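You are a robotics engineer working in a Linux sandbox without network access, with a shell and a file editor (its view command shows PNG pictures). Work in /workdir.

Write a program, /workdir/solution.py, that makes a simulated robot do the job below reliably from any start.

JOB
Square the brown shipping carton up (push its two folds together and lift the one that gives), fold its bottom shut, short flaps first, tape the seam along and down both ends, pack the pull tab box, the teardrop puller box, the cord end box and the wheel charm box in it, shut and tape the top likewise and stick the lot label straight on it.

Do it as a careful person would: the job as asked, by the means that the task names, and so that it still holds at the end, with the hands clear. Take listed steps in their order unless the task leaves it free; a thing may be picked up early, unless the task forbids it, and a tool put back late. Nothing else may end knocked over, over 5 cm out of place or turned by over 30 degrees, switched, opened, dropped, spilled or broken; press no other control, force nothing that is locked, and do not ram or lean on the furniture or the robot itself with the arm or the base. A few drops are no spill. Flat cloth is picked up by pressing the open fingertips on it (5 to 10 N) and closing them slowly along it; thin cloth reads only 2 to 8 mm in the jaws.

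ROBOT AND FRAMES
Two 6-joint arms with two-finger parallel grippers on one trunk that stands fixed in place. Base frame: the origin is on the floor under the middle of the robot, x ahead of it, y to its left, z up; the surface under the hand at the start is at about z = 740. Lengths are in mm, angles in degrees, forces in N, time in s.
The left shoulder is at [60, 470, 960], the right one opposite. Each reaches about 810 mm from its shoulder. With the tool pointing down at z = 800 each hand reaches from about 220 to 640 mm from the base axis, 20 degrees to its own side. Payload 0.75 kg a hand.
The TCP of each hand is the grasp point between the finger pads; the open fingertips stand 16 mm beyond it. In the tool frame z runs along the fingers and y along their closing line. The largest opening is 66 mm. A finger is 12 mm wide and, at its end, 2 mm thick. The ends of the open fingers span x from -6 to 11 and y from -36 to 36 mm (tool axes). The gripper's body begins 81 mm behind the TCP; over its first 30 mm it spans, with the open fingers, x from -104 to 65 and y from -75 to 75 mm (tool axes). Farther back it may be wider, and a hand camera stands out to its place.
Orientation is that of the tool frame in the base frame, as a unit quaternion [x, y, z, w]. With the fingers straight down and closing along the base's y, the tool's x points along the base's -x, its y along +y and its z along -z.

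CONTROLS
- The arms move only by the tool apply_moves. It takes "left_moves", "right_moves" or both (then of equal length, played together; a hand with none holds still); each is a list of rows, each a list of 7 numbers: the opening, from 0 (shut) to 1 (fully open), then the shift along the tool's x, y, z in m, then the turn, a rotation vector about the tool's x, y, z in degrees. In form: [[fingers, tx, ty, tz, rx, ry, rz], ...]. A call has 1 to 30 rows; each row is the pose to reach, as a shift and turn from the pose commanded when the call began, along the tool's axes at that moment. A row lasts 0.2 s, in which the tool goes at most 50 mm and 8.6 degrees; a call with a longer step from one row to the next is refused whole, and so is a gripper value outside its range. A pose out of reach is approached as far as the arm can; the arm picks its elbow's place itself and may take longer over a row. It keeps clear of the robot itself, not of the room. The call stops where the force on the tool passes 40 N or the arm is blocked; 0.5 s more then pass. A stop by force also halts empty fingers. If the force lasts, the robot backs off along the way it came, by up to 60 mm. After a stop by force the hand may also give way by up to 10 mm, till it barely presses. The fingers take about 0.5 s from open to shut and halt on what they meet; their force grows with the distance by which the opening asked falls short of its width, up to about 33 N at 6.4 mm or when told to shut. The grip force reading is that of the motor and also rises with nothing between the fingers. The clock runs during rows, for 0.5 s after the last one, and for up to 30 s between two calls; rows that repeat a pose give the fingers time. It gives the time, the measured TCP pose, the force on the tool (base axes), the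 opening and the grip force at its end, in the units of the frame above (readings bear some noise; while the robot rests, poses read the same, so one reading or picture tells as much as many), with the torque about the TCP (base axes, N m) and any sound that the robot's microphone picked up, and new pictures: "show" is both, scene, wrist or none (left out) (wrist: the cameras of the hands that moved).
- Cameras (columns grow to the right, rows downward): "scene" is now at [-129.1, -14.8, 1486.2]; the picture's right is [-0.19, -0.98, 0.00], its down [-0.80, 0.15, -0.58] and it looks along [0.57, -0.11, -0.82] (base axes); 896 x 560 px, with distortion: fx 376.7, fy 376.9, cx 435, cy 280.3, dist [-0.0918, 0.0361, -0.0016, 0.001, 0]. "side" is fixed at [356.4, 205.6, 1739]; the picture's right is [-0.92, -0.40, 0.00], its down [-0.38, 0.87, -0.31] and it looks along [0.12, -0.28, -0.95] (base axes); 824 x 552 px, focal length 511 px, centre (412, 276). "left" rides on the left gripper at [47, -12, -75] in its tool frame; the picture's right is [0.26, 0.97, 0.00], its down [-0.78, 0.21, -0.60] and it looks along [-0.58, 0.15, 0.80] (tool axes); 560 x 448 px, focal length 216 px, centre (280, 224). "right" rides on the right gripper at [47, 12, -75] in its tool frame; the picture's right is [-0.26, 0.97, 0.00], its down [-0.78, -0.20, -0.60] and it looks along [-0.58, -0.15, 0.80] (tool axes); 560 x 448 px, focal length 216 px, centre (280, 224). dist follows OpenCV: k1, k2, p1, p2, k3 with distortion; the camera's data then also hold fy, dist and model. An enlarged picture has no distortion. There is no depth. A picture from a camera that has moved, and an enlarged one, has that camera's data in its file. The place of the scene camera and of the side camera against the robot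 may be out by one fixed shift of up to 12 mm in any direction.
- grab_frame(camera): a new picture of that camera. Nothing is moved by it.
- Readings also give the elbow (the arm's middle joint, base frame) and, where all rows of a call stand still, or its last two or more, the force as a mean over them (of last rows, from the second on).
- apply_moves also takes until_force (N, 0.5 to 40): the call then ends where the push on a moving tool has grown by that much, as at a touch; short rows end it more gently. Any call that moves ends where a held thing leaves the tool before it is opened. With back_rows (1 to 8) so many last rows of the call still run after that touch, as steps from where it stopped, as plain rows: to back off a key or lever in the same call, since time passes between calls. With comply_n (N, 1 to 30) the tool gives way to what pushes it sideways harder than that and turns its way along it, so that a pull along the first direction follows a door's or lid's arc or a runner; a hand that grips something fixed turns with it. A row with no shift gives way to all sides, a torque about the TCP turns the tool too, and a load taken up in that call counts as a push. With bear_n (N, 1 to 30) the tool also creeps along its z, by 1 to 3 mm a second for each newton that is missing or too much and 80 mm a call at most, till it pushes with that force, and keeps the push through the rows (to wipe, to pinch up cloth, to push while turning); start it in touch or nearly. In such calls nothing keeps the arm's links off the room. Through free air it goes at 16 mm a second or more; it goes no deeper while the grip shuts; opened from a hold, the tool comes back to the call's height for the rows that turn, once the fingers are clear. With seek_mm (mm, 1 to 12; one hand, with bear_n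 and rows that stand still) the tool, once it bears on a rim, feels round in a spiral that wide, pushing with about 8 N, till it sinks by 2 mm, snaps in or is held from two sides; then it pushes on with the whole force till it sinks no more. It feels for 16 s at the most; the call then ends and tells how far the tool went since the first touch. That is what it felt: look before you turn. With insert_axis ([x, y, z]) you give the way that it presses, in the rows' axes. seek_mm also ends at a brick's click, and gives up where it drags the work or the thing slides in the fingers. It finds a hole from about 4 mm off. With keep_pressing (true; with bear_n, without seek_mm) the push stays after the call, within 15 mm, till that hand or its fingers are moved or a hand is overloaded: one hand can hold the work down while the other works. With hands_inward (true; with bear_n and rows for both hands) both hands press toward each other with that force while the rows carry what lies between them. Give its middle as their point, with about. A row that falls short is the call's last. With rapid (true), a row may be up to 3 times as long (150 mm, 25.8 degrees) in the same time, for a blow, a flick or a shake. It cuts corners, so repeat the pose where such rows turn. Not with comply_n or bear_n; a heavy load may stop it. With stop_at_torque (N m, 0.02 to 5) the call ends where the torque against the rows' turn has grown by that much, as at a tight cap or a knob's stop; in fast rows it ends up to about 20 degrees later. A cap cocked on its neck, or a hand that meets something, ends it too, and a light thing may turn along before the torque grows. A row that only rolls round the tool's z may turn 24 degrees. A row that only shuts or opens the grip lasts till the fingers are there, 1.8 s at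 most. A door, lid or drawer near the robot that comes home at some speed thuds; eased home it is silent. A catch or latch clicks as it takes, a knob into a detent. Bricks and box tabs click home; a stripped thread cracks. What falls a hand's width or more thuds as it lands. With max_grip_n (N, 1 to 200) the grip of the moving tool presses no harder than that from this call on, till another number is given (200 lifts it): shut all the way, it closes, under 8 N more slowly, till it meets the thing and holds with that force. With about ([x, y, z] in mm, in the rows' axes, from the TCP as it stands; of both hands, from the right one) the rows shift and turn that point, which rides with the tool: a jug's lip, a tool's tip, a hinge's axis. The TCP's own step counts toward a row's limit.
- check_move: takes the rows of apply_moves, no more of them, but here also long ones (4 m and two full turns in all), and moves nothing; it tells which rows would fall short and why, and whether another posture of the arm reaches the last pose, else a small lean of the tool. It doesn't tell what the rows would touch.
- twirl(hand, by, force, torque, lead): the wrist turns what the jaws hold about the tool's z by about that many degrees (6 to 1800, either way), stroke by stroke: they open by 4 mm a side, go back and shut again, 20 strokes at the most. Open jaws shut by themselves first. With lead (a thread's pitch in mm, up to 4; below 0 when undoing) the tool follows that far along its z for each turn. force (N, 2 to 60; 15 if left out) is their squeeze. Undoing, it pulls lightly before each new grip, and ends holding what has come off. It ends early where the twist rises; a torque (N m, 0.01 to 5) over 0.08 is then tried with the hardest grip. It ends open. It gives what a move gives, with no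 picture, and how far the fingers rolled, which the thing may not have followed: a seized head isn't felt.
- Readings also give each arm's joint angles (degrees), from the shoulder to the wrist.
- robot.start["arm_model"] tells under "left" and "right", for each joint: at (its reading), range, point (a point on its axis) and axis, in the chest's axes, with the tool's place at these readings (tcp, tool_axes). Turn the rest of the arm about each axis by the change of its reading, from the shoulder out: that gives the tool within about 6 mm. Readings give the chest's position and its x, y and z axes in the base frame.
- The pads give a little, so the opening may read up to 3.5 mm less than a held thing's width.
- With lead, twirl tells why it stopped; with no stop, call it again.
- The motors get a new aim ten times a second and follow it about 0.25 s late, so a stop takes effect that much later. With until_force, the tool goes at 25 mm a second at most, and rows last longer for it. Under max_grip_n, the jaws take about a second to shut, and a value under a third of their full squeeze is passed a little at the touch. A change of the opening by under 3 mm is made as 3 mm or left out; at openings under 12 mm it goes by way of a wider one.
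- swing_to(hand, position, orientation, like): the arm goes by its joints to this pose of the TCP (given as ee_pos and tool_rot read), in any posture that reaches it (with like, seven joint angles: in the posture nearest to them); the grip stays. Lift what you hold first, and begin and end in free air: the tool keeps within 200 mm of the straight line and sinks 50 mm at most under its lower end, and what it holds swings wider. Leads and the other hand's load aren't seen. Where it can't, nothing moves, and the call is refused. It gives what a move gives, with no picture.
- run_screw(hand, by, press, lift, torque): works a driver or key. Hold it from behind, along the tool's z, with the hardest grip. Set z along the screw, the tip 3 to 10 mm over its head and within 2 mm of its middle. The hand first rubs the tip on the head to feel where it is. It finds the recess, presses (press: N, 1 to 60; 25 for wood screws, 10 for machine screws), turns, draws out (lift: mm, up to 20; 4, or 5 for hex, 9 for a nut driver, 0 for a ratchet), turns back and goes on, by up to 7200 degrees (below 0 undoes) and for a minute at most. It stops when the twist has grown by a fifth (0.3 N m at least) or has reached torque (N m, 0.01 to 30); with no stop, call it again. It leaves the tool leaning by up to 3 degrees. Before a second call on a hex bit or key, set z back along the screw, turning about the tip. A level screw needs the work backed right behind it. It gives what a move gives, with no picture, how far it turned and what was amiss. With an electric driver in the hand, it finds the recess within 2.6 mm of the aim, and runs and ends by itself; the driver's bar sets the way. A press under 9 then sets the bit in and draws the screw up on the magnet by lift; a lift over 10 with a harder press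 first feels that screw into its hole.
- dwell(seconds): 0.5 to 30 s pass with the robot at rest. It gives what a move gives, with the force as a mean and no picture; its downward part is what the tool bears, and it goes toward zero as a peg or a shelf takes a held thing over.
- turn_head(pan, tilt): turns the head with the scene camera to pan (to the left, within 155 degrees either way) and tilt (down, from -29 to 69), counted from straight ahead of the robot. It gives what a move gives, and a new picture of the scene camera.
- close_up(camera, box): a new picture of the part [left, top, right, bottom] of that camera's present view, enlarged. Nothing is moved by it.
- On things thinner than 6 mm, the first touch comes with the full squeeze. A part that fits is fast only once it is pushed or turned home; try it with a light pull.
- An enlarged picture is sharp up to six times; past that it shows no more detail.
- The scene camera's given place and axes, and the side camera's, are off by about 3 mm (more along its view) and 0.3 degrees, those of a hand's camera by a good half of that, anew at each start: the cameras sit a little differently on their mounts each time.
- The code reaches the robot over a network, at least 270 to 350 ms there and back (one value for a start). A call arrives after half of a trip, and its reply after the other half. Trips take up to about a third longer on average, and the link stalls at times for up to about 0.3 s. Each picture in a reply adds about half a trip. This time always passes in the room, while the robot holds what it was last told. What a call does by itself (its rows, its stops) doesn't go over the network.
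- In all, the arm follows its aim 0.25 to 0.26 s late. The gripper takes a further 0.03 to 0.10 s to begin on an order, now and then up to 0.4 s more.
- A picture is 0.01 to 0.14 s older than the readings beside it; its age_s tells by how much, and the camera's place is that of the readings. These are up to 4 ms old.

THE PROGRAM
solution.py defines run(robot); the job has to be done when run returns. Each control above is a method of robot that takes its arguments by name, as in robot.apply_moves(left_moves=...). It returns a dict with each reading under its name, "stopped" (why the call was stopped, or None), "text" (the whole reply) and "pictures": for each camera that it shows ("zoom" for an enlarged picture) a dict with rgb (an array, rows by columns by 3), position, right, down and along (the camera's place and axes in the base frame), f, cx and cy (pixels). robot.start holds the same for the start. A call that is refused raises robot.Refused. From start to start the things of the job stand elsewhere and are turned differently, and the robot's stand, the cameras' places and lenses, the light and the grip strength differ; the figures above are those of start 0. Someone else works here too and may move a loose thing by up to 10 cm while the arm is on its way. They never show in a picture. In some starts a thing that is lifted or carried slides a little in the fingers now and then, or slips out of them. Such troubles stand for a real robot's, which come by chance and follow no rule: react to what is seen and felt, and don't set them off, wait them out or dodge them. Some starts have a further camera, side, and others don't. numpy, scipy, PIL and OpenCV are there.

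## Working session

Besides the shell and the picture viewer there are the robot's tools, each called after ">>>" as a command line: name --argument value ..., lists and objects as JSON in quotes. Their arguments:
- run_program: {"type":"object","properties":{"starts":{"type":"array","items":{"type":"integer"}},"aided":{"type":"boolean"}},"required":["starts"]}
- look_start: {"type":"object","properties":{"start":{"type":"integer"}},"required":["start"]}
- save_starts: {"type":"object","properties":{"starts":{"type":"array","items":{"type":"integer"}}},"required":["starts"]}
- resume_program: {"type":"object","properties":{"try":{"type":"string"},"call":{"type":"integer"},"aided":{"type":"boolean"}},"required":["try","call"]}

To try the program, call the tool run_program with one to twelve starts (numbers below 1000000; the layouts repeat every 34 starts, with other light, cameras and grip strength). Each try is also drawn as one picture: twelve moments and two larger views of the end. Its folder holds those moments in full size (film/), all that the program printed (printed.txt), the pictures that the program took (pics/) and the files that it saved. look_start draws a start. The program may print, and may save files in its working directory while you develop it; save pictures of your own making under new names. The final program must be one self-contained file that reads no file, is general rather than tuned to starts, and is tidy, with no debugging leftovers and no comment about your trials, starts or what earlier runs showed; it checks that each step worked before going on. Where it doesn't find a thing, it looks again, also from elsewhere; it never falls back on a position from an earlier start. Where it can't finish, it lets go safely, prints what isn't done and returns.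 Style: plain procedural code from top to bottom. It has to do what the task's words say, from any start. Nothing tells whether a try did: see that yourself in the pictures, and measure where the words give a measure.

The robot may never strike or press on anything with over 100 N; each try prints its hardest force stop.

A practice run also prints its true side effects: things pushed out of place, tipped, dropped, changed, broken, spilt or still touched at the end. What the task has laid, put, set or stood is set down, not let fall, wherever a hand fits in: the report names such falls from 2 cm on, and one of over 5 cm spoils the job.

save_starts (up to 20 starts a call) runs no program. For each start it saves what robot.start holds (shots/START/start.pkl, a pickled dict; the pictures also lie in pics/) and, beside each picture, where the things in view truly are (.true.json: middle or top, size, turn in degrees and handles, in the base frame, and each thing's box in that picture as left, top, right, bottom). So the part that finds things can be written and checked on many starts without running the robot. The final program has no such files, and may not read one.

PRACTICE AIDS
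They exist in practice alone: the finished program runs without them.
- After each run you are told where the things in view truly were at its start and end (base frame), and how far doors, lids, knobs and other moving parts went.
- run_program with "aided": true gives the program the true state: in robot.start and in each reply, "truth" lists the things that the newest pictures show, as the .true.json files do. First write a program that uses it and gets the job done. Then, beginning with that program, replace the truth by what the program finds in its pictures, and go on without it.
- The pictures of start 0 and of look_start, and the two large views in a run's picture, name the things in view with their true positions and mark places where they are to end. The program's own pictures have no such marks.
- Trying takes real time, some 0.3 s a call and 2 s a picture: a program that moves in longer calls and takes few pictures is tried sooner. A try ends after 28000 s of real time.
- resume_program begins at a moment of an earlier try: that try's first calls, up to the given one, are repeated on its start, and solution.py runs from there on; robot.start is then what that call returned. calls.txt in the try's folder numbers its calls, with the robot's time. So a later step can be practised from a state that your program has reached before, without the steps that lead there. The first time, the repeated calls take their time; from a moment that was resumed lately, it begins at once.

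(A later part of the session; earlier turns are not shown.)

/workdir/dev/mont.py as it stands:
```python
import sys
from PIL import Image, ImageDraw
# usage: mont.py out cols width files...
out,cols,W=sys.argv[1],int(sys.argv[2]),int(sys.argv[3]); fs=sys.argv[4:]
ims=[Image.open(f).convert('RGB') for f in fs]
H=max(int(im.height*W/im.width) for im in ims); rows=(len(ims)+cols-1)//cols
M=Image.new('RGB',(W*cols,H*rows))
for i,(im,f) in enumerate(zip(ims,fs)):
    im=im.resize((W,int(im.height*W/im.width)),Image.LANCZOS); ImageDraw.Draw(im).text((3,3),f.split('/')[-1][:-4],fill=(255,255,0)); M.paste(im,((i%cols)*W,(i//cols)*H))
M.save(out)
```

```bash
cd /workdir && ls && wc -l dev/*.py
```

```text
__pycache__
b.sh
dev
o.sh
pics
r.sh
runs
shots
solution.py
start0
v
     2 dev/_state.py
    30 dev/c1.py
    39 dev/c2.py
    55 dev/cal1.py
   351 dev/core.py
   159 dev/dbg.py
    60 dev/dry.py
    13 dev/e1.py
    14 dev/e10.py
    16 dev/e11.py
    19 dev/e12.py
    26 dev/e13.py
    29 dev/e14.py
    33 dev/e15.py
    35 dev/e16.py
    33 dev/e17.py
    27 dev/e18.py
    18 dev/e19.py
    14 dev/e2.py
     7 dev/e20.py
    37 dev/e21.py
    15 dev/e22.py
     9 dev/e23.py
     9 dev/e24.py
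    14 dev/e25.py
     7 dev/e26.py
    25 dev/e27.py
    18 dev/e28.py
    26 dev/e29.py
    17 dev/e3.py
    20 dev/e30.py
    38 dev/e31.py
    26 dev/e32.py
    32 dev/e33.py
    16 dev/e34.py
    12 dev/e35.py
    18 dev/e4.py
    15 dev/e5.py
    20 dev/e6.py
    43 dev/e7.py
    16 dev/e8.py
    39 dev/e9.py
   252 dev/find.py
    18 dev/fitk.py
    31 dev/fric.py
    14 dev/kin.py
    20 dev/lay.py
   137 dev/lib0.py
    14 dev/m1.py
    72 dev/m2.py
    10 dev/mont.py
    12 dev/off.py
    17 dev/offl.py
    30 dev/ol.py
   353 dev/prep.py
    18 dev/rect.py
    28 dev/srch.py
    27 dev/srch2.py
    42 dev/srch3.py
   333 dev/steps.py
    11 dev/sweep.py
    48 dev/t1.py
    14 dev/t2.py
    23 dev/t3.py
    11 dev/t4.py
    14 dev/t5.py
    21 dev/t6.py
    23 dev/t7.py
     9 dev/t8.py
     7 dev/tp.py
   166 dev/vision.py
   119 dev/vision0.py
  3346 total
```

```bash
cd /workdir && cat b.sh r.sh o.sh && cat dev/core.py && cat dev/dbg.py
```

```text
#!/bin/bash
# b.sh files... : build solution.py from core + dbg + given dev files
cd /workdir; f=""; for x in "$@"; do f="$f dev/$x.py"; done; cat dev/core.py dev/dbg.py $f > solution.py; python3 -m py_compile solution.py
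#!/bin/bash
# r.sh run mark files... : build solution.py for a resume at that mark; prints the call number
cd /workdir; run=$1; mk=$2; shift 2
python3 - "$run" "$mk" > dev/_state.py <<'P'
import sys
run,mk=sys.argv[1:3]
import glob
d=glob.glob(f'/workdir/runs/{run}*')[0]
L=[l for l in open(d+'/marks.txt') if l.split()[0]==mk][-1]
print('import json\nSTATE=json.loads(r"""'+L.split(' ',1)[1].strip()+'""")')
import json
t=json.loads(L.split(' ',1)[1]).get('time')
c=[l.strip() for l in open(d+'/calls.txt') if 'dwell' in l and (t is None or abs(float(l.split()[1])-t)<.6)]
print(d.split('/')[-1],c,file=sys.stderr)
P
./b.sh _state "$@"
#!/bin/bash
# o.sh [cols width names...] : show out.txt of last run and montage
cd /workdir; d=$(ls -dt runs/*/ | head -1); echo $d; cut -c1-${CUT:-190} $d/out.txt | tail -${TAIL:-80}
rm -f v/a.png; if [ -n "$1" ]; then c=$1; w=$2; shift 2; f=""; for n in "$@"; do for g in $d/$n.png; do [ -f $g ] && f="$f $g"; done; done; python3 dev/mont.py v/a.png $c $w $f; fi
import re
from functools import partial

import numpy as np
import cv2
from scipy.spatial.transform import Rotation

HANDS = ('left', 'right')
JOINTS = [0, 1, 3, 4, 5, 6]
TABLE = 740.0
FULL_STRETCH = 592

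# Joint servos: stiffness (N m / rad), droop under the arm's weight (deg / N m), friction band (deg).
STIFFNESS = np.array([65, 265, 230, 10, 37, 10.0])
DROOP = np.array([0, .11, .11, .35, .15, 0])
FRICTION = np.array([.13, .25, .48, .2, .25, .24])
FRICTION_PER_LOAD = np.array([0, .055, 0, .1, .1, 0])

bot = None
arm = {}
latest = {}


class Trouble(Exception):
    """A step did not go as planned."""


# ---------------------------------------------------------------- geometry

def vec(*a):
    return np.array(a if len(a) > 1 else a[0], float)


def unit(v):
    return vec(v) / np.linalg.norm(v)


def rot(v):
    return Rotation.from_rotvec(np.radians(vec(v))).as_matrix()


def rotvec(R):
    return np.degrees(Rotation.from_matrix(R).as_rotvec())


def rx(a):
    return rot([a, 0, 0])


def ry(a):
    return rot([0, a, 0])


def rz(a):
    return vec([cosd(a), -sind(a), 0], [sind(a), cosd(a), 0], [0, 0, 1])


def axes(z, y):
    """Tool orientation with the fingers along z and the closing line nearest to y."""
    z = unit(z)
    y = unit(vec(y) - z * (vec(y) @ z))
    return np.column_stack([np.cross(y, z), y, z])


def between(start, goal, f):
    return vec(start) + (vec(goal) - start) * f


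def sind(a):
    return np.sin(np.radians(a))


def cosd(a):
    return np.cos(np.radians(a))


DOWN = axes([0, 0, -1], [0, 1, 0])
UP = vec(0, 0, 1)


# ---------------------------------------------------------------- arms

def forward(h, q):
    """Tool place, tool axes, and the joints' points and axes at these true joint angles."""
    a = arm[h]
    R, t, points, lines = np.eye(3), a['chest'].copy(), [], []
    for c, u, K, angle in zip(a['points'], a['axes'], a['cross'], np.radians(q - a['zero'])):
        points.append(R @ c + t)
        lines.append(R @ u)
        Q = np.eye(3) + np.sin(angle) * K + (1 - np.cos(angle)) * K @ K
        t = t + R @ (c - Q @ c)
        R = R @ Q
    return R @ a['tcp'] + t, R @ a['tool'], vec(points), vec(lines)


def joint_step(state, p, R):
    """Joint change (deg) that takes the arm from this state toward a pose, and how far off it is."""
    p0, R0, points, lines = state
    miss = np.r_[p - p0, np.radians(rotvec(R @ R0.T)) * 200]
    J = np.vstack([np.cross(lines, p0 - points).T, lines.T * 200])
    return np.degrees(J.T @ np.linalg.solve(J @ J.T + 30 * np.eye(6), miss)), np.linalg.norm(miss)


def inverse(h, p, R, q):
    for _ in range(25):
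        step, miss = joint_step(forward(h, q), p, R)
        if miss < .1:
            break
        q = np.clip(q + step * min(1, 15 / np.abs(step).max()), *arm[h]['range'])
    return q, miss


def posture(h, p, R):
    """Joint angles for a tool pose, with the wrist bent the usual way."""
    wrist = p - 200 * R[:, 2] - arm[h]['shoulder']
    waist = np.degrees(np.arctan2(wrist[1], wrist[0])) * arm[h]['axes'][0][2]
    found = [inverse(h, p, R, vec(waist, 15, 90, forearm, 60, roll)) for forearm in (0, -100, 100) for roll in (0, -120, 120)]
    return min(found, key=lambda f: max(f[1], .5) + 5 * (f[0][4] < 0))[0]


def weight_torque(p, R, points, lines):
    torque = np.cross(lines, p - 120 * R[:, 2] - points)[:, 2] * .012
    torque[:3] += np.cross(lines, (points[2] + points[4]) / 2 - points)[:3, 2] * .01
    torque[1] += np.cross(lines[1], points[2] - points[1])[2] * .008
    return torque


def command_for(h, p, R, push):
    """The pose to command so that the soft arm gets to (p, R) and pushes there with that force."""
    a = arm[h]
    q, _ = inverse(h, p, R, a['q'])
    a['side'] = np.clip(a['side'] + (q - a['q']) / .08, -1, 1)
    a['trim'] *= np.exp(-np.abs(q - a['q']).max() / 40)
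    a['q'] = q
    p0, R0, points, lines = forward(h, q)
    weight = weight_torque(p0, R0, points, lines)
    torque = np.cross(lines, p0 + R0 @ a['contact'] - points) @ push / 1000
    torque += np.cross(lines, p0 + R0 @ a['load_at'] - points)[:, 2] * a['load'] / 1000
    lead = DROOP * weight + a['side'] * (FRICTION + FRICTION_PER_LOAD * np.abs(weight))
    p1, R1, _, _ = forward(h, q - a['offset'] + lead + a['trim'] + np.degrees(torque / STIFFNESS))
    p, R = p + p1 - p0 - a['shift'], R1 @ R0.T @ R
    stretch = p - 200 * R[:, 2] - a['shoulder']
    return p - stretch * max(0, 1 - FULL_STRETCH / np.linalg.norm(stretch)), R


def take_readings(reply):
    """Notes a reply; the hands' poses are corrected by the joints' offsets and the arm's shift."""
    latest.clear()
    latest.update(reply)
    for h in HANDS:
        a = arm[h]
        a['read'] = vec(reply[h + '_ee_pos']), Rotation.from_quat(reply[h + '_tool_rot']).as_matrix()
        q = vec(reply[h + '_joint angles'])[JOINTS]
        (p0, R0, _, _), (p1, R1, _, _) = forward(h, q), forward(h, q + a['offset'])
        a.update(at=a['read'][0] + p1 - p0 + a['shift'], facing=R1 @ R0.T @ a['read'][1], angles=q + a['offset'],
                 force=vec(reply[h + '_wrist_force']), width=reply[h + '_gripper_width'])
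    return reply


def adopt(h):
    """Plan on from where the hand is read to be."""
    a = arm[h]
    a.update(p=a['at'].copy(), R=a['facing'].copy(), q=a['angles'].copy(), push=np.zeros(3),
             side=np.zeros(6), trim=np.zeros(6))


def restart(h):
    """Commands the pose where the hand is, so that the commanded pose is known again."""
    a = arm[h]
    adopt(h)
    p, R = command_for(h, a['p'], a['R'], a['push'])
    take_readings(bot.swing_to(hand=h, position=p.tolist(), orientation=Rotation.from_matrix(R).as_quat().tolist(),
                               like=list(map(float, latest[h + '_joint angles']))))
    a['sent'] = a['read'] if latest['stopped'] else (p, R)


def start_arms(robot):
    global bot
    bot = robot
    for h in HANDS:
        m = robot.start['arm_model'][h]
        pick = lambda key: vec([m[key][j] for j in JOINTS])
        lines = vec([unit(u) for u in pick('axis')])
        arm[h] = dict(chest=vec(robot.start['chest position']), points=pick('point'), axes=lines, zero=pick('at'),
                      cross=[np.cross(np.eye(3), u) for u in lines], range=pick('range').T, tcp=vec(m['tcp']),
                      tool=vec(m['tool_axes']).T, contact=vec(2.5, 0, 16), load=0.0, load_at=np.zeros(3),
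                      offset=np.zeros(6), shift=np.zeros(3), holds=None, g=min(1.0, robot.start[h + '_gripper_width'] / 66))
        arm[h]['shoulder'] = arm[h]['chest'] + arm[h]['points'][1]
    take_readings(robot.start)


def to(p=None, R=None, g=None, push=None):
    """A way point: place of the hand's contact point, orientation, opening and push. None keeps each as it is."""
    return p, R, g, push


def via(h, p, R, g=None):
    """Way points for a straight line on which the wrist's joints turn evenly."""
    a = arm[h]
    start, turn = aim(h), posture(h, vec(p) - R @ a['contact'], R) - a['q']
    parts, ways = int(max(np.abs(turn).max() / 15, np.linalg.norm(p - start) / 45)) + 1, []
    for f in np.arange(1, parts) / parts:
        q = a['q'] + turn * f
        for _ in range(5):
            place, facing, points, lines = forward(h, q)
            place = place + facing @ a['contact']
            q[:3] += np.degrees(np.linalg.solve(np.cross(lines[:3], place - points[:3]).T, between(start, p, f) - place)).clip(-15, 15)
            q[2] = max(q[2], 45)
        ways.append(to(place, facing, g))
    return ways + [to(p, R, g)]


def aim(h):
    """Where the hand's contact point is meant to be."""
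    return arm[h]['p'] + arm[h]['R'] @ arm[h]['contact']


def point(h):
    """Where the hand's contact point is read to be."""
    return arm[h]['at'] + arm[h]['facing'] @ arm[h]['contact']


def send(rows, **options):
    """Plays rows of commanded poses, {hand: [(p, R, g)]}. A flap that leaves the jaws does not end them."""
    fine = {h: [] for h in rows}
    before = {h: arm[h]['sent'] for h in rows}
    for i in range(len(next(iter(rows.values())))):
        parts = int(max(max(np.linalg.norm(rows[h][i][0] - before[h][0]) / 48,
                            np.linalg.norm(rotvec(before[h][1].T @ rows[h][i][1])) / 8.4) for h in rows)) + 1
        for h in rows:
            (p0, R0), (p, R, g) = before[h], rows[h][i]
            fine[h] += [(p0 + (p - p0) * k / parts, R0 @ rot(rotvec(R0.T @ R) * k / parts), g) for k in range(1, parts + 1)]
            before[h] = p, R
    count = len(next(iter(fine.values())))
    for i in range(0, count, 30):
        moves = {}
        for h in fine:
            p0, R0 = arm[h]['sent']
            moves[h + '_moves'] = [list(map(float, np.r_[g, R0.T @ (p - p0) / 1000, rotvec(R0.T @ R)]))
                                   for p, R, g in fine[h][i:i + 30]]
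            arm[h]['sent'] = fine[h][min(i + 30, count) - 1][:2]
        why = take_readings(bot.apply_moves(**moves, **options))['stopped']
        if not why and 'out of reach' not in latest['text']:
            continue
        plans = {h: dict(arm[h]) for h in HANDS}
        for h in HANDS:
            restart(h)
        row = re.search(r'row (\d+)', why or '')
        if not (row and 'left the tool' in why) or any(arm[h]['holds'] and h + ' hand' in why for h in HANDS):
            raise Trouble(why or 'a pose was out of reach')
        done = i + int(row.group(1)) - 1
        rest = {h: fine[h][done:] if h in fine else [plans[h]['sent'] + (plans[h]['g'],)] * (count - done) for h in HANDS}
        for h in HANDS:
            arm[h].update({key: plans[h][key] for key in ('p', 'R', 'q', 'push', 'side', 'trim')})
        return send(rest, **options)


def move(left=None, right=None, step=35, turn=7, **options):
    """Takes the hands through their way points, leg by leg together; step and turn are per row."""
    ways = {h: w if isinstance(w, list) else [w] for h, w in zip(HANDS, (left, right)) if w is not None}
    rows = {h: [] for h in ways}
    for i in range(max(map(len, ways.values()))):
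        legs, count = {}, 1
        for h in ways:
            a = arm[h]
            p, R, g, push = ways[h][i] if i < len(ways[h]) else to()
            shift = np.zeros(3) if p is None else vec(p) - aim(h)
            spin = np.zeros(3) if R is None else rotvec(a['R'].T @ R)
            more = np.zeros(3) if push is None else vec(push) - a['push']
            a['g'] = a['g'] if g is None else g
            legs[h] = aim(h), shift, a['R'], spin, a['push'], more
            count = max(count, np.linalg.norm(shift) / step, np.linalg.norm(spin) / turn, np.linalg.norm(more) / 4)
        count = int(np.ceil(count - 1e-6))
        for h, (p, shift, R, spin, push, more) in legs.items():
            a = arm[h]
            for f in np.arange(1, count + 1) / count:
                a['R'] = R @ rot(spin * f)
                a['p'] = p + shift * f - a['R'] @ a['contact']
                a['push'] = push + more * f
                rows[h].append(command_for(h, a['p'], a['R'], a['push']) + (a['g'],))
    return send(rows, **options)


def go(h, ways, **options):
    return move(**{h: ways}, **options)


def settle(*hands, within=1.0, tries=3):
    """Trims the commands of free hands until the readings agree with the plan."""
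    for _ in range(tries):
        off = [h for h in hands if np.linalg.norm(point(h) - aim(h)) > within]
        if not off:
            break
        for h in off:
            a = arm[h]
            p, R, points, lines = forward(h, a['angles'])
            miss, _ = joint_step((a['at'], a['facing'], points, lines), a['p'], a['R'])
            way = np.where(np.abs(miss) > .05, np.sign(miss), a['side'])
            a['trim'] += np.clip(miss * np.where(way * a['side'] > .5, 1, .4), -3, 3)
            a['side'] = way
        move(**{h: [to(), to()] for h in off})


def give(h, direction):
    """Millimetres that the hand's contact point yields per newton along a direction."""
    p, R, points, lines = forward(h, arm[h]['q'])
    lever = np.cross(lines, p + R @ arm[h]['contact'] - points) @ direction
    return np.sum(lever ** 2 / STIFFNESS) / 1000


def feel(ways, reach=40, hold=3, firm=4.5):
    """Steps the hands on, {hand: direction}, until each meets something; it then rests there with a light push."""
    todo, gone, free = list(ways), dict.fromkeys(ways, 0), {}
    while todo and min(gone[h] for h in todo) < reach:
        steps = {h: np.clip(6 * give(h, ways[h]), 3, 8) for h in todo}
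        move(**{h: to(aim(h) + steps[h] * ways[h]) for h in todo}, step=8)
        for h in list(todo):
            gone[h] += steps[h]
            force = -arm[h]['force'] @ ways[h]
            free[h] = min(free.get(h, 7), force) if h in free else np.clip(force, 2, 7)
            lag = (aim(h) - point(h)) @ ways[h]
            if force > max(free[h], 2) + firm and lag > 0:
                todo.remove(h)
                arm[h]['p'] = arm[h]['p'] - lag * ways[h]
                arm[h]['q'] = inverse(h, arm[h]['p'], arm[h]['R'], arm[h]['q'])[0]
                arm[h]['push'] = hold * ways[h]
    move(**{h: to() for h in ways})
    return not todo


def let_go():
    """Ends all pushing and gripping, and draws both hands back and up."""
    for h in HANDS:
        arm[h].update(holds=None, load=0.0)
    ways = {}
    for h in HANDS:
        back = aim(h) - 45 * arm[h]['R'][:, 2] + 10 * UP
        ways[h] = [to(push=[0, 0, 0], g=min(1, arm[h]['width'] / 66 + .2)), to(), to(), to(back), to(vec(*back[:2], max(back[2], 1000)))]
    move(**ways, step=20, max_grip_n=200)


def attempt(step, *arguments, tries=3):
    """Runs a step; where it goes wrong, lets go and runs it again."""
    for left in reversed(range(tries)):
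        try:
            return step(*arguments)
        except Trouble as trouble:
            print(f'{step.__name__}: {trouble}')
            if not left:
                raise
            let_go()


# ---- debugging aids
import builtins, json
from PIL import Image
np.set_printoptions(precision=1, suppress=True, linewidth=200)
T = {}
MEM = {}; WARN=[0]
def print(*a):
    if bot is not None and hasattr(bot, 'apply_moves'): builtins.print(*a, file=open('out.txt', 'a'))
    else: builtins.print(*a)
def rep(h, tag='', J=0):
    a = arm[h]
    print(f"{tag} t={latest['time']:.0f} {h[0]} aim {aim(h)} err {point(h)-aim(h)} rot {rotvec(a['facing']@a['R'].T)} F {a['force']} w {a['width']}" + (f" J {a['angles']}" if J else ''))
def dproj(c, P):
    d = np.atleast_2d(vec(P)) - c['position']; x = d@c['right']/(d@c['along']); y = d@c['down']/(d@c['along'])
    if c.get('dist') is not None:
        k1, k2, p1, p2, k3 = c['dist']; r2 = x*x+y*y; k = 1+r2*(k1+r2*(k2+r2*k3))
        x, y = x*k+2*p1*x*y+p2*(r2+2*x*x), y*k+p1*(r2+2*y*y)+2*p2*x*y
    return np.column_stack([c['cx']+c['f']*x, c['cy']+c.get('fy', c['f'])*y])
def dsave(p, name):
    Image.fromarray(p['rgb']).save(name+'.png')
    json.dump({k: (np.asarray(v).tolist()) for k, v in p.items() if k != 'rgb'}, open(name+'.json', 'w'))
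def snap(cam, name, P=None, size=300):
    c = p = bot.grab_frame(camera=cam)['pictures'][cam]
    if P is not None:
        u, v = dproj(c, P)[0]; H, W = c['rgb'].shape[:2]; hw = min(W/2, c['f']*size/2/np.linalg.norm(vec(P)-c['position'])); hh = hw*H/W
        u = np.clip(u, hw, W-hw); v = np.clip(v, hh, H-hh)
        p = bot.close_up(camera=cam, box=[int(u-hw), int(v-hh), int(u+hw), int(v+hh)])['pictures']['zoom']
    dsave(p, name); return p
def tru(*names, cams=('scene', 'side')):
    T.clear()
    for c in cams:
        if c=='side' and not MEM.get('side'): continue
        for t in bot.grab_frame(camera=c).get('truth') or []: T[t['name'].replace('brown shipping carton', 'C')] = t
    for n, t in T.items():
        if any(k in n for k in names): print('   ', n, {k: v for k, v in t.items() if k in ('centre', 'top', 'yaw', 'tilt', 'now', 'foot_top_z')})
    return T
def angs(tag='', cams=('side',)):
    tru(cams=cams)
    print('  ', tag, ' '.join(f"{''.join(w[0] for w in n.split()[1:])}={t['now']:.0f}" for n, t in sorted(T.items()) if 'now' in t and abs(t['now']) > 1.5), '|', ' '.join(f"{n} {t.get('centre', t.get('top'))} y{t['yaw']} t{t.get('tilt')}" for n, t in T.items() if n in ('C', 'C inside')))
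def flat_truth():
    t = tru()['C inside']; C = rz(t['yaw']+90); c = vec(t['top'][0], t['top'][1], 0)+C@vec(40, 0, 0)
    return C, (lambda x, y, z: c+C@vec(x, y, z))
import pickle, zlib, base64
SKIP=[None]
def resume(robot):
    global bot
    st=pickle.loads(zlib.decompress(base64.b64decode(STATE['blob'])))
    bot=robot; arm.update(st['arm']); eyes.update(st['eyes']); seen.update(st['seen']); carton.update(st['carton']); gun.update(st['gun']); MEM.update(st['mem']); SKIP[0]=STATE['name']
    take_readings(robot.start)
def mark(name):
    take_readings(bot.dwell(seconds=.5))
    blob=base64.b64encode(zlib.compress(pickle.dumps(dict(arm=arm,eyes=eyes,seen=seen,carton=carton,gun=gun,mem=MEM)))).decode()
    open('marks.txt', 'a').write(name+' '+json.dumps(dict(time=latest['time'],name=name,blob=blob))+'\n')
class Done(Exception): pass
def stage(name):
    if SKIP[0] is not None:
        if SKIP[0]!=name: return False
        SKIP[0]=None
    elif name==globals().get('UNTIL'): raise Done
    else: mark(name)
    note('--',name); return True


def others(cams=('side','scene')):
    tru(cams=cams)
    for n,t in T.items():
        if not n.startswith('C ') and not n.endswith('box') and 'label' not in n and 'leaflet' not in n: print('     ',n,{k:v for k,v in t.items() if k not in('name','box')})
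def gun_true(zguess):
    """true gun pose (origin, axes) from truth"""
    g=tru()['red tape gun']; c=vec(g['centre']); d=unit(vec(g['handles'][0])-c)
    u=unit(UP-d*(UP@d)); v=np.cross(d,u); al=np.clip(cosd(g['tilt'])/u[2],-1,1)
    z=max((al*u+s*np.sqrt(1-al*al)*v for s in(1,-1)),key=lambda z:z@zguess)
    a=np.degrees(np.arctan2(-17.5,-93.7)); x=rot(-a*z)@d
    return c,np.column_stack([x,np.cross(z,x),z])
ROLLER=vec(141.5,-50.5,0)
def gun_calib():
    a=arm['right']; c,G=gun_true(-a['facing'][:,2])
    a['contact']=a['facing'].T@(c+G@ROLLER-a['at']); Q=(G@DOWN).T@a['facing']
    print('  gun roller in hand',a['contact'],'rot',rotvec(Q),'true roller',c+G@ROLLER); return Q
def carton_true():
    """centre and axes (x along length left->right wall, y front->back wall, z bottom->top) of the erected carton"""
    tru(); X=Z=None; pts=[]
    A=lambda n,k='axis': vec(T[n][k])
    print('   T',{n[2:]:(t.get('pivot'),t.get('axis'),t.get('now')) for n,t in T.items() if n.startswith('C ') and 'pivot' in t}, T.get('C'), T.get('C inside'))
def carton_pose(show=True):
    """true centre and axes of the squared carton: X toward the left wall, Y toward the back wall, Z toward its top"""
    tru(); rows=[];
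    loc={'left bottom flap':(-112,0,-42),'right bottom flap':(112,0,-42),'left top flap':(-112,0,42),'right top flap':(112,0,42),'front bottom flap':(0,-76,-46),'back bottom flap':(0,77,-46),'front top flap':(0,-76,46),'back top flap':(0,77,46)}
    A=[];B=[]
    for n,l in loc.items():
        if 'C '+n in T: A.append(l); B.append(T['C '+n]['pivot'])
    for n,l in {'C':(0,-76,0),'C back wall':(0,77,0),'C left wall':(-112,0,0),'C right wall':(112,0,0)}.items():
        if n in T: A.append(l); B.append(T[n]['centre'])
    A=vec(A)*[-1,1,1];B=vec(B); r,e=Rotation.align_vectors(B-B.mean(0),A-A.mean(0)); F=r.as_matrix(); c=B.mean(0)-F@A.mean(0)
    if show: builtins.print('   carton',c,'X',np.round(F[:,0],2).tolist(),'Z',np.round(F[:,2],2).tolist(),f'n{len(A)} e{e/len(A)**.5:.1f}',' '.join(f"{''.join(w[0] for w in n.split()[1:])}={t['now']:.0f}" for n, t in sorted(T.items()) if 'now' in t and abs(t['now']) > 1.5),file=open('out.txt','a'))
    return c,F
_take=take_readings
def take_readings(reply):
    for l in reply.get('text','').split('\n'):
        if l and not l.startswith(('time:','left_','right_','chest','head','left joints allow','right joints allow','picture','truth')) and 'stops so far' not in l: print('   >>',l[:260])
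    return _take(reply)
_command_for=command_for
def command_for(h,p,R,push):
    r=_command_for(h,p,R,push); q=arm[h]['q']; lo,hi=arm[h]['range']
    if (q[2]<30 or (q-lo).min()<3 or (hi-q).min()<3) and latest['time']!=WARN[0]: WARN[0]=latest['time']; print('   !! limit',h,p,q)
    return r

def kframe(show=True):
    """work frame of the standing carton: s along the seam (leftward), c across (away), z true height"""
    c,F=carton_pose(show); s=F[:,0]*np.sign(F[1,0]); s=unit([s[0],s[1],0]); K=np.column_stack([s,np.cross(s,UP),UP])
    return K,(lambda *v: vec(c[0],c[1],0)+K@vec(*v))
DRY=False; EXPECT=None
def expect(c,X,Z):
    global EXPECT
    EXPECT=vec(c),np.column_stack([unit(X),np.cross(unit(Z),unit(X)),unit(Z)])
AIDED=[True]
def check(tag):
    if DRY or not MEM['aided']: return
    c,F=carton_pose(False); K=np.column_stack([carton['s'],carton['c'],UP]); sx=F[:,0]*np.sign(F[:,0]@carton['s'])
    d=K.T@(c-carton['centre']); fl=' '.join(f"{''.join(w[0] for w in n.split()[1:])}={t['now']:.0f}" for n, t in sorted(T.items()) if 'now' in t and abs(t['now']) > 1.5 and n.split()[1:]!=['back','wall'])
    x=''
    if arm['right']['load']>2 and 'red tape gun' in T:
        g,G=gun_true(-arm['right']['facing'][:,2]); x=f"roller {K.T@(g+G@ROLLER-vec(c[0],c[1],0))} a {np.degrees(np.arctan2(-G[2,0],-G[:,0]@K[:,0])):.0f}"
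    print(f"{tag:9s} t={latest['time']:.0f} d {d} yaw {np.degrees(np.arctan2(-sx[0],sx[1]))-carton['yaw']:.1f} tilt {np.degrees(np.arccos(np.abs(F[2]).max())):.0f} {fl} | L {K.T@(point('left')-aim('left'))} R {K.T@(point('right')-aim('right'))}",x)
MARKS=()
def see():
    c,F=carton_pose(False); sx=F[:,0]*np.sign(F[1,0]); return stand_at(c,np.degrees(np.arctan2(-sx[0],sx[1])))
def note(*a): print(f"[{latest['time']:.0f}]",*[np.round(x,1) if isinstance(x,(float,np.floating)) else np.round(vec(x),1) if isinstance(x,(list,tuple)) else x for x in a])
NV=[0]
def noteview(tag,view,mask,parts,pose,share):
    NV[0]+=1; name=f'{tag}{NV[0]:02d}'; note(name,pose,'share %.2f'%share); im=view['rgb'].copy(); e=rim(view,mask,parts)
    if len(e):
        for p,g in zip(e,gaps(view,e,parts)): cv2.circle(im,tuple(map(int,p)),2,(0,255,0) if abs(g)<2.5 else (255,0,255) if g>0 else (0,0,255),-1)
    Image.fromarray(im).save(name+'.png'); keepview(name,view)
def keepview(name,view):
    import pickle; pickle.dump({**{k:view[k] for k in('camera','position','axes','f','centre')},'png':cv2.imencode('.png',view['rgb'])[1],'truth':dict(view.get('truth',{}))},open(name+'.pkl','wb'))
def flat_report(tag,goal=None):
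    if DRY or not MEM['aided']: return
    tru(cams=('scene',)); t=T.get('C'); w=T['C left wall']['now'] if 'C left wall' in T else 180-T['C back wall']['now'] if 'C back wall' in T else None
    note(tag,'true',t and (t['centre'],t['yaw']+90,t.get('tilt')).__repr__(),'wall',w,'goal',goal,'L',point('left')-aim('left'),'R',point('right')-aim('right'))
def box_report(tag,name,*poses):
    if DRY or not MEM['aided']: return
    tru(cams=('left','scene')); t=T.get(name); a=arm['left']
    if not t: return note(tag,name,'unseen')
    x=[vec(*(p[:2]-t['centre'][:2]),upper_side(p[2]-t['yaw'])) for p in poses]
    if a['holds']: x+=['in hand',a['facing'].T@(vec(t['centre'])-point('left')),'tilt',t.get('tilt'),'w',a['width']]
    note(tag,name[:5],*x)
def gun_report():
    if DRY or not MEM['aided']: return
    a=arm['right']; tru(cams=('scene','right'))
    if 'red tape gun' not in T: return
    c,G=gun_true(-a['facing'][:,2]); note('  gun true roller',a['facing'].T@(c+G@ROLLER-a['at']),'rot',rotvec(a['facing'].T@G@DOWN),'seen',in_hand(ROLLER_ON_GUN,gun['slip']))
def label_report(tag):
    if DRY or not MEM['aided']: return
    tru(cams=('scene','left')); K=np.column_stack([carton['s'],carton['c'],UP]); t=T.get('lot label')
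    if t: note(tag,K.T@(vec(t['centre'])-carton['centre']),'yaw',upper_side(t['yaw']-carton['yaw']),t['tilt'],t['foot_top_z'],'w',arm['left']['width'])
# ---- end of aids
```

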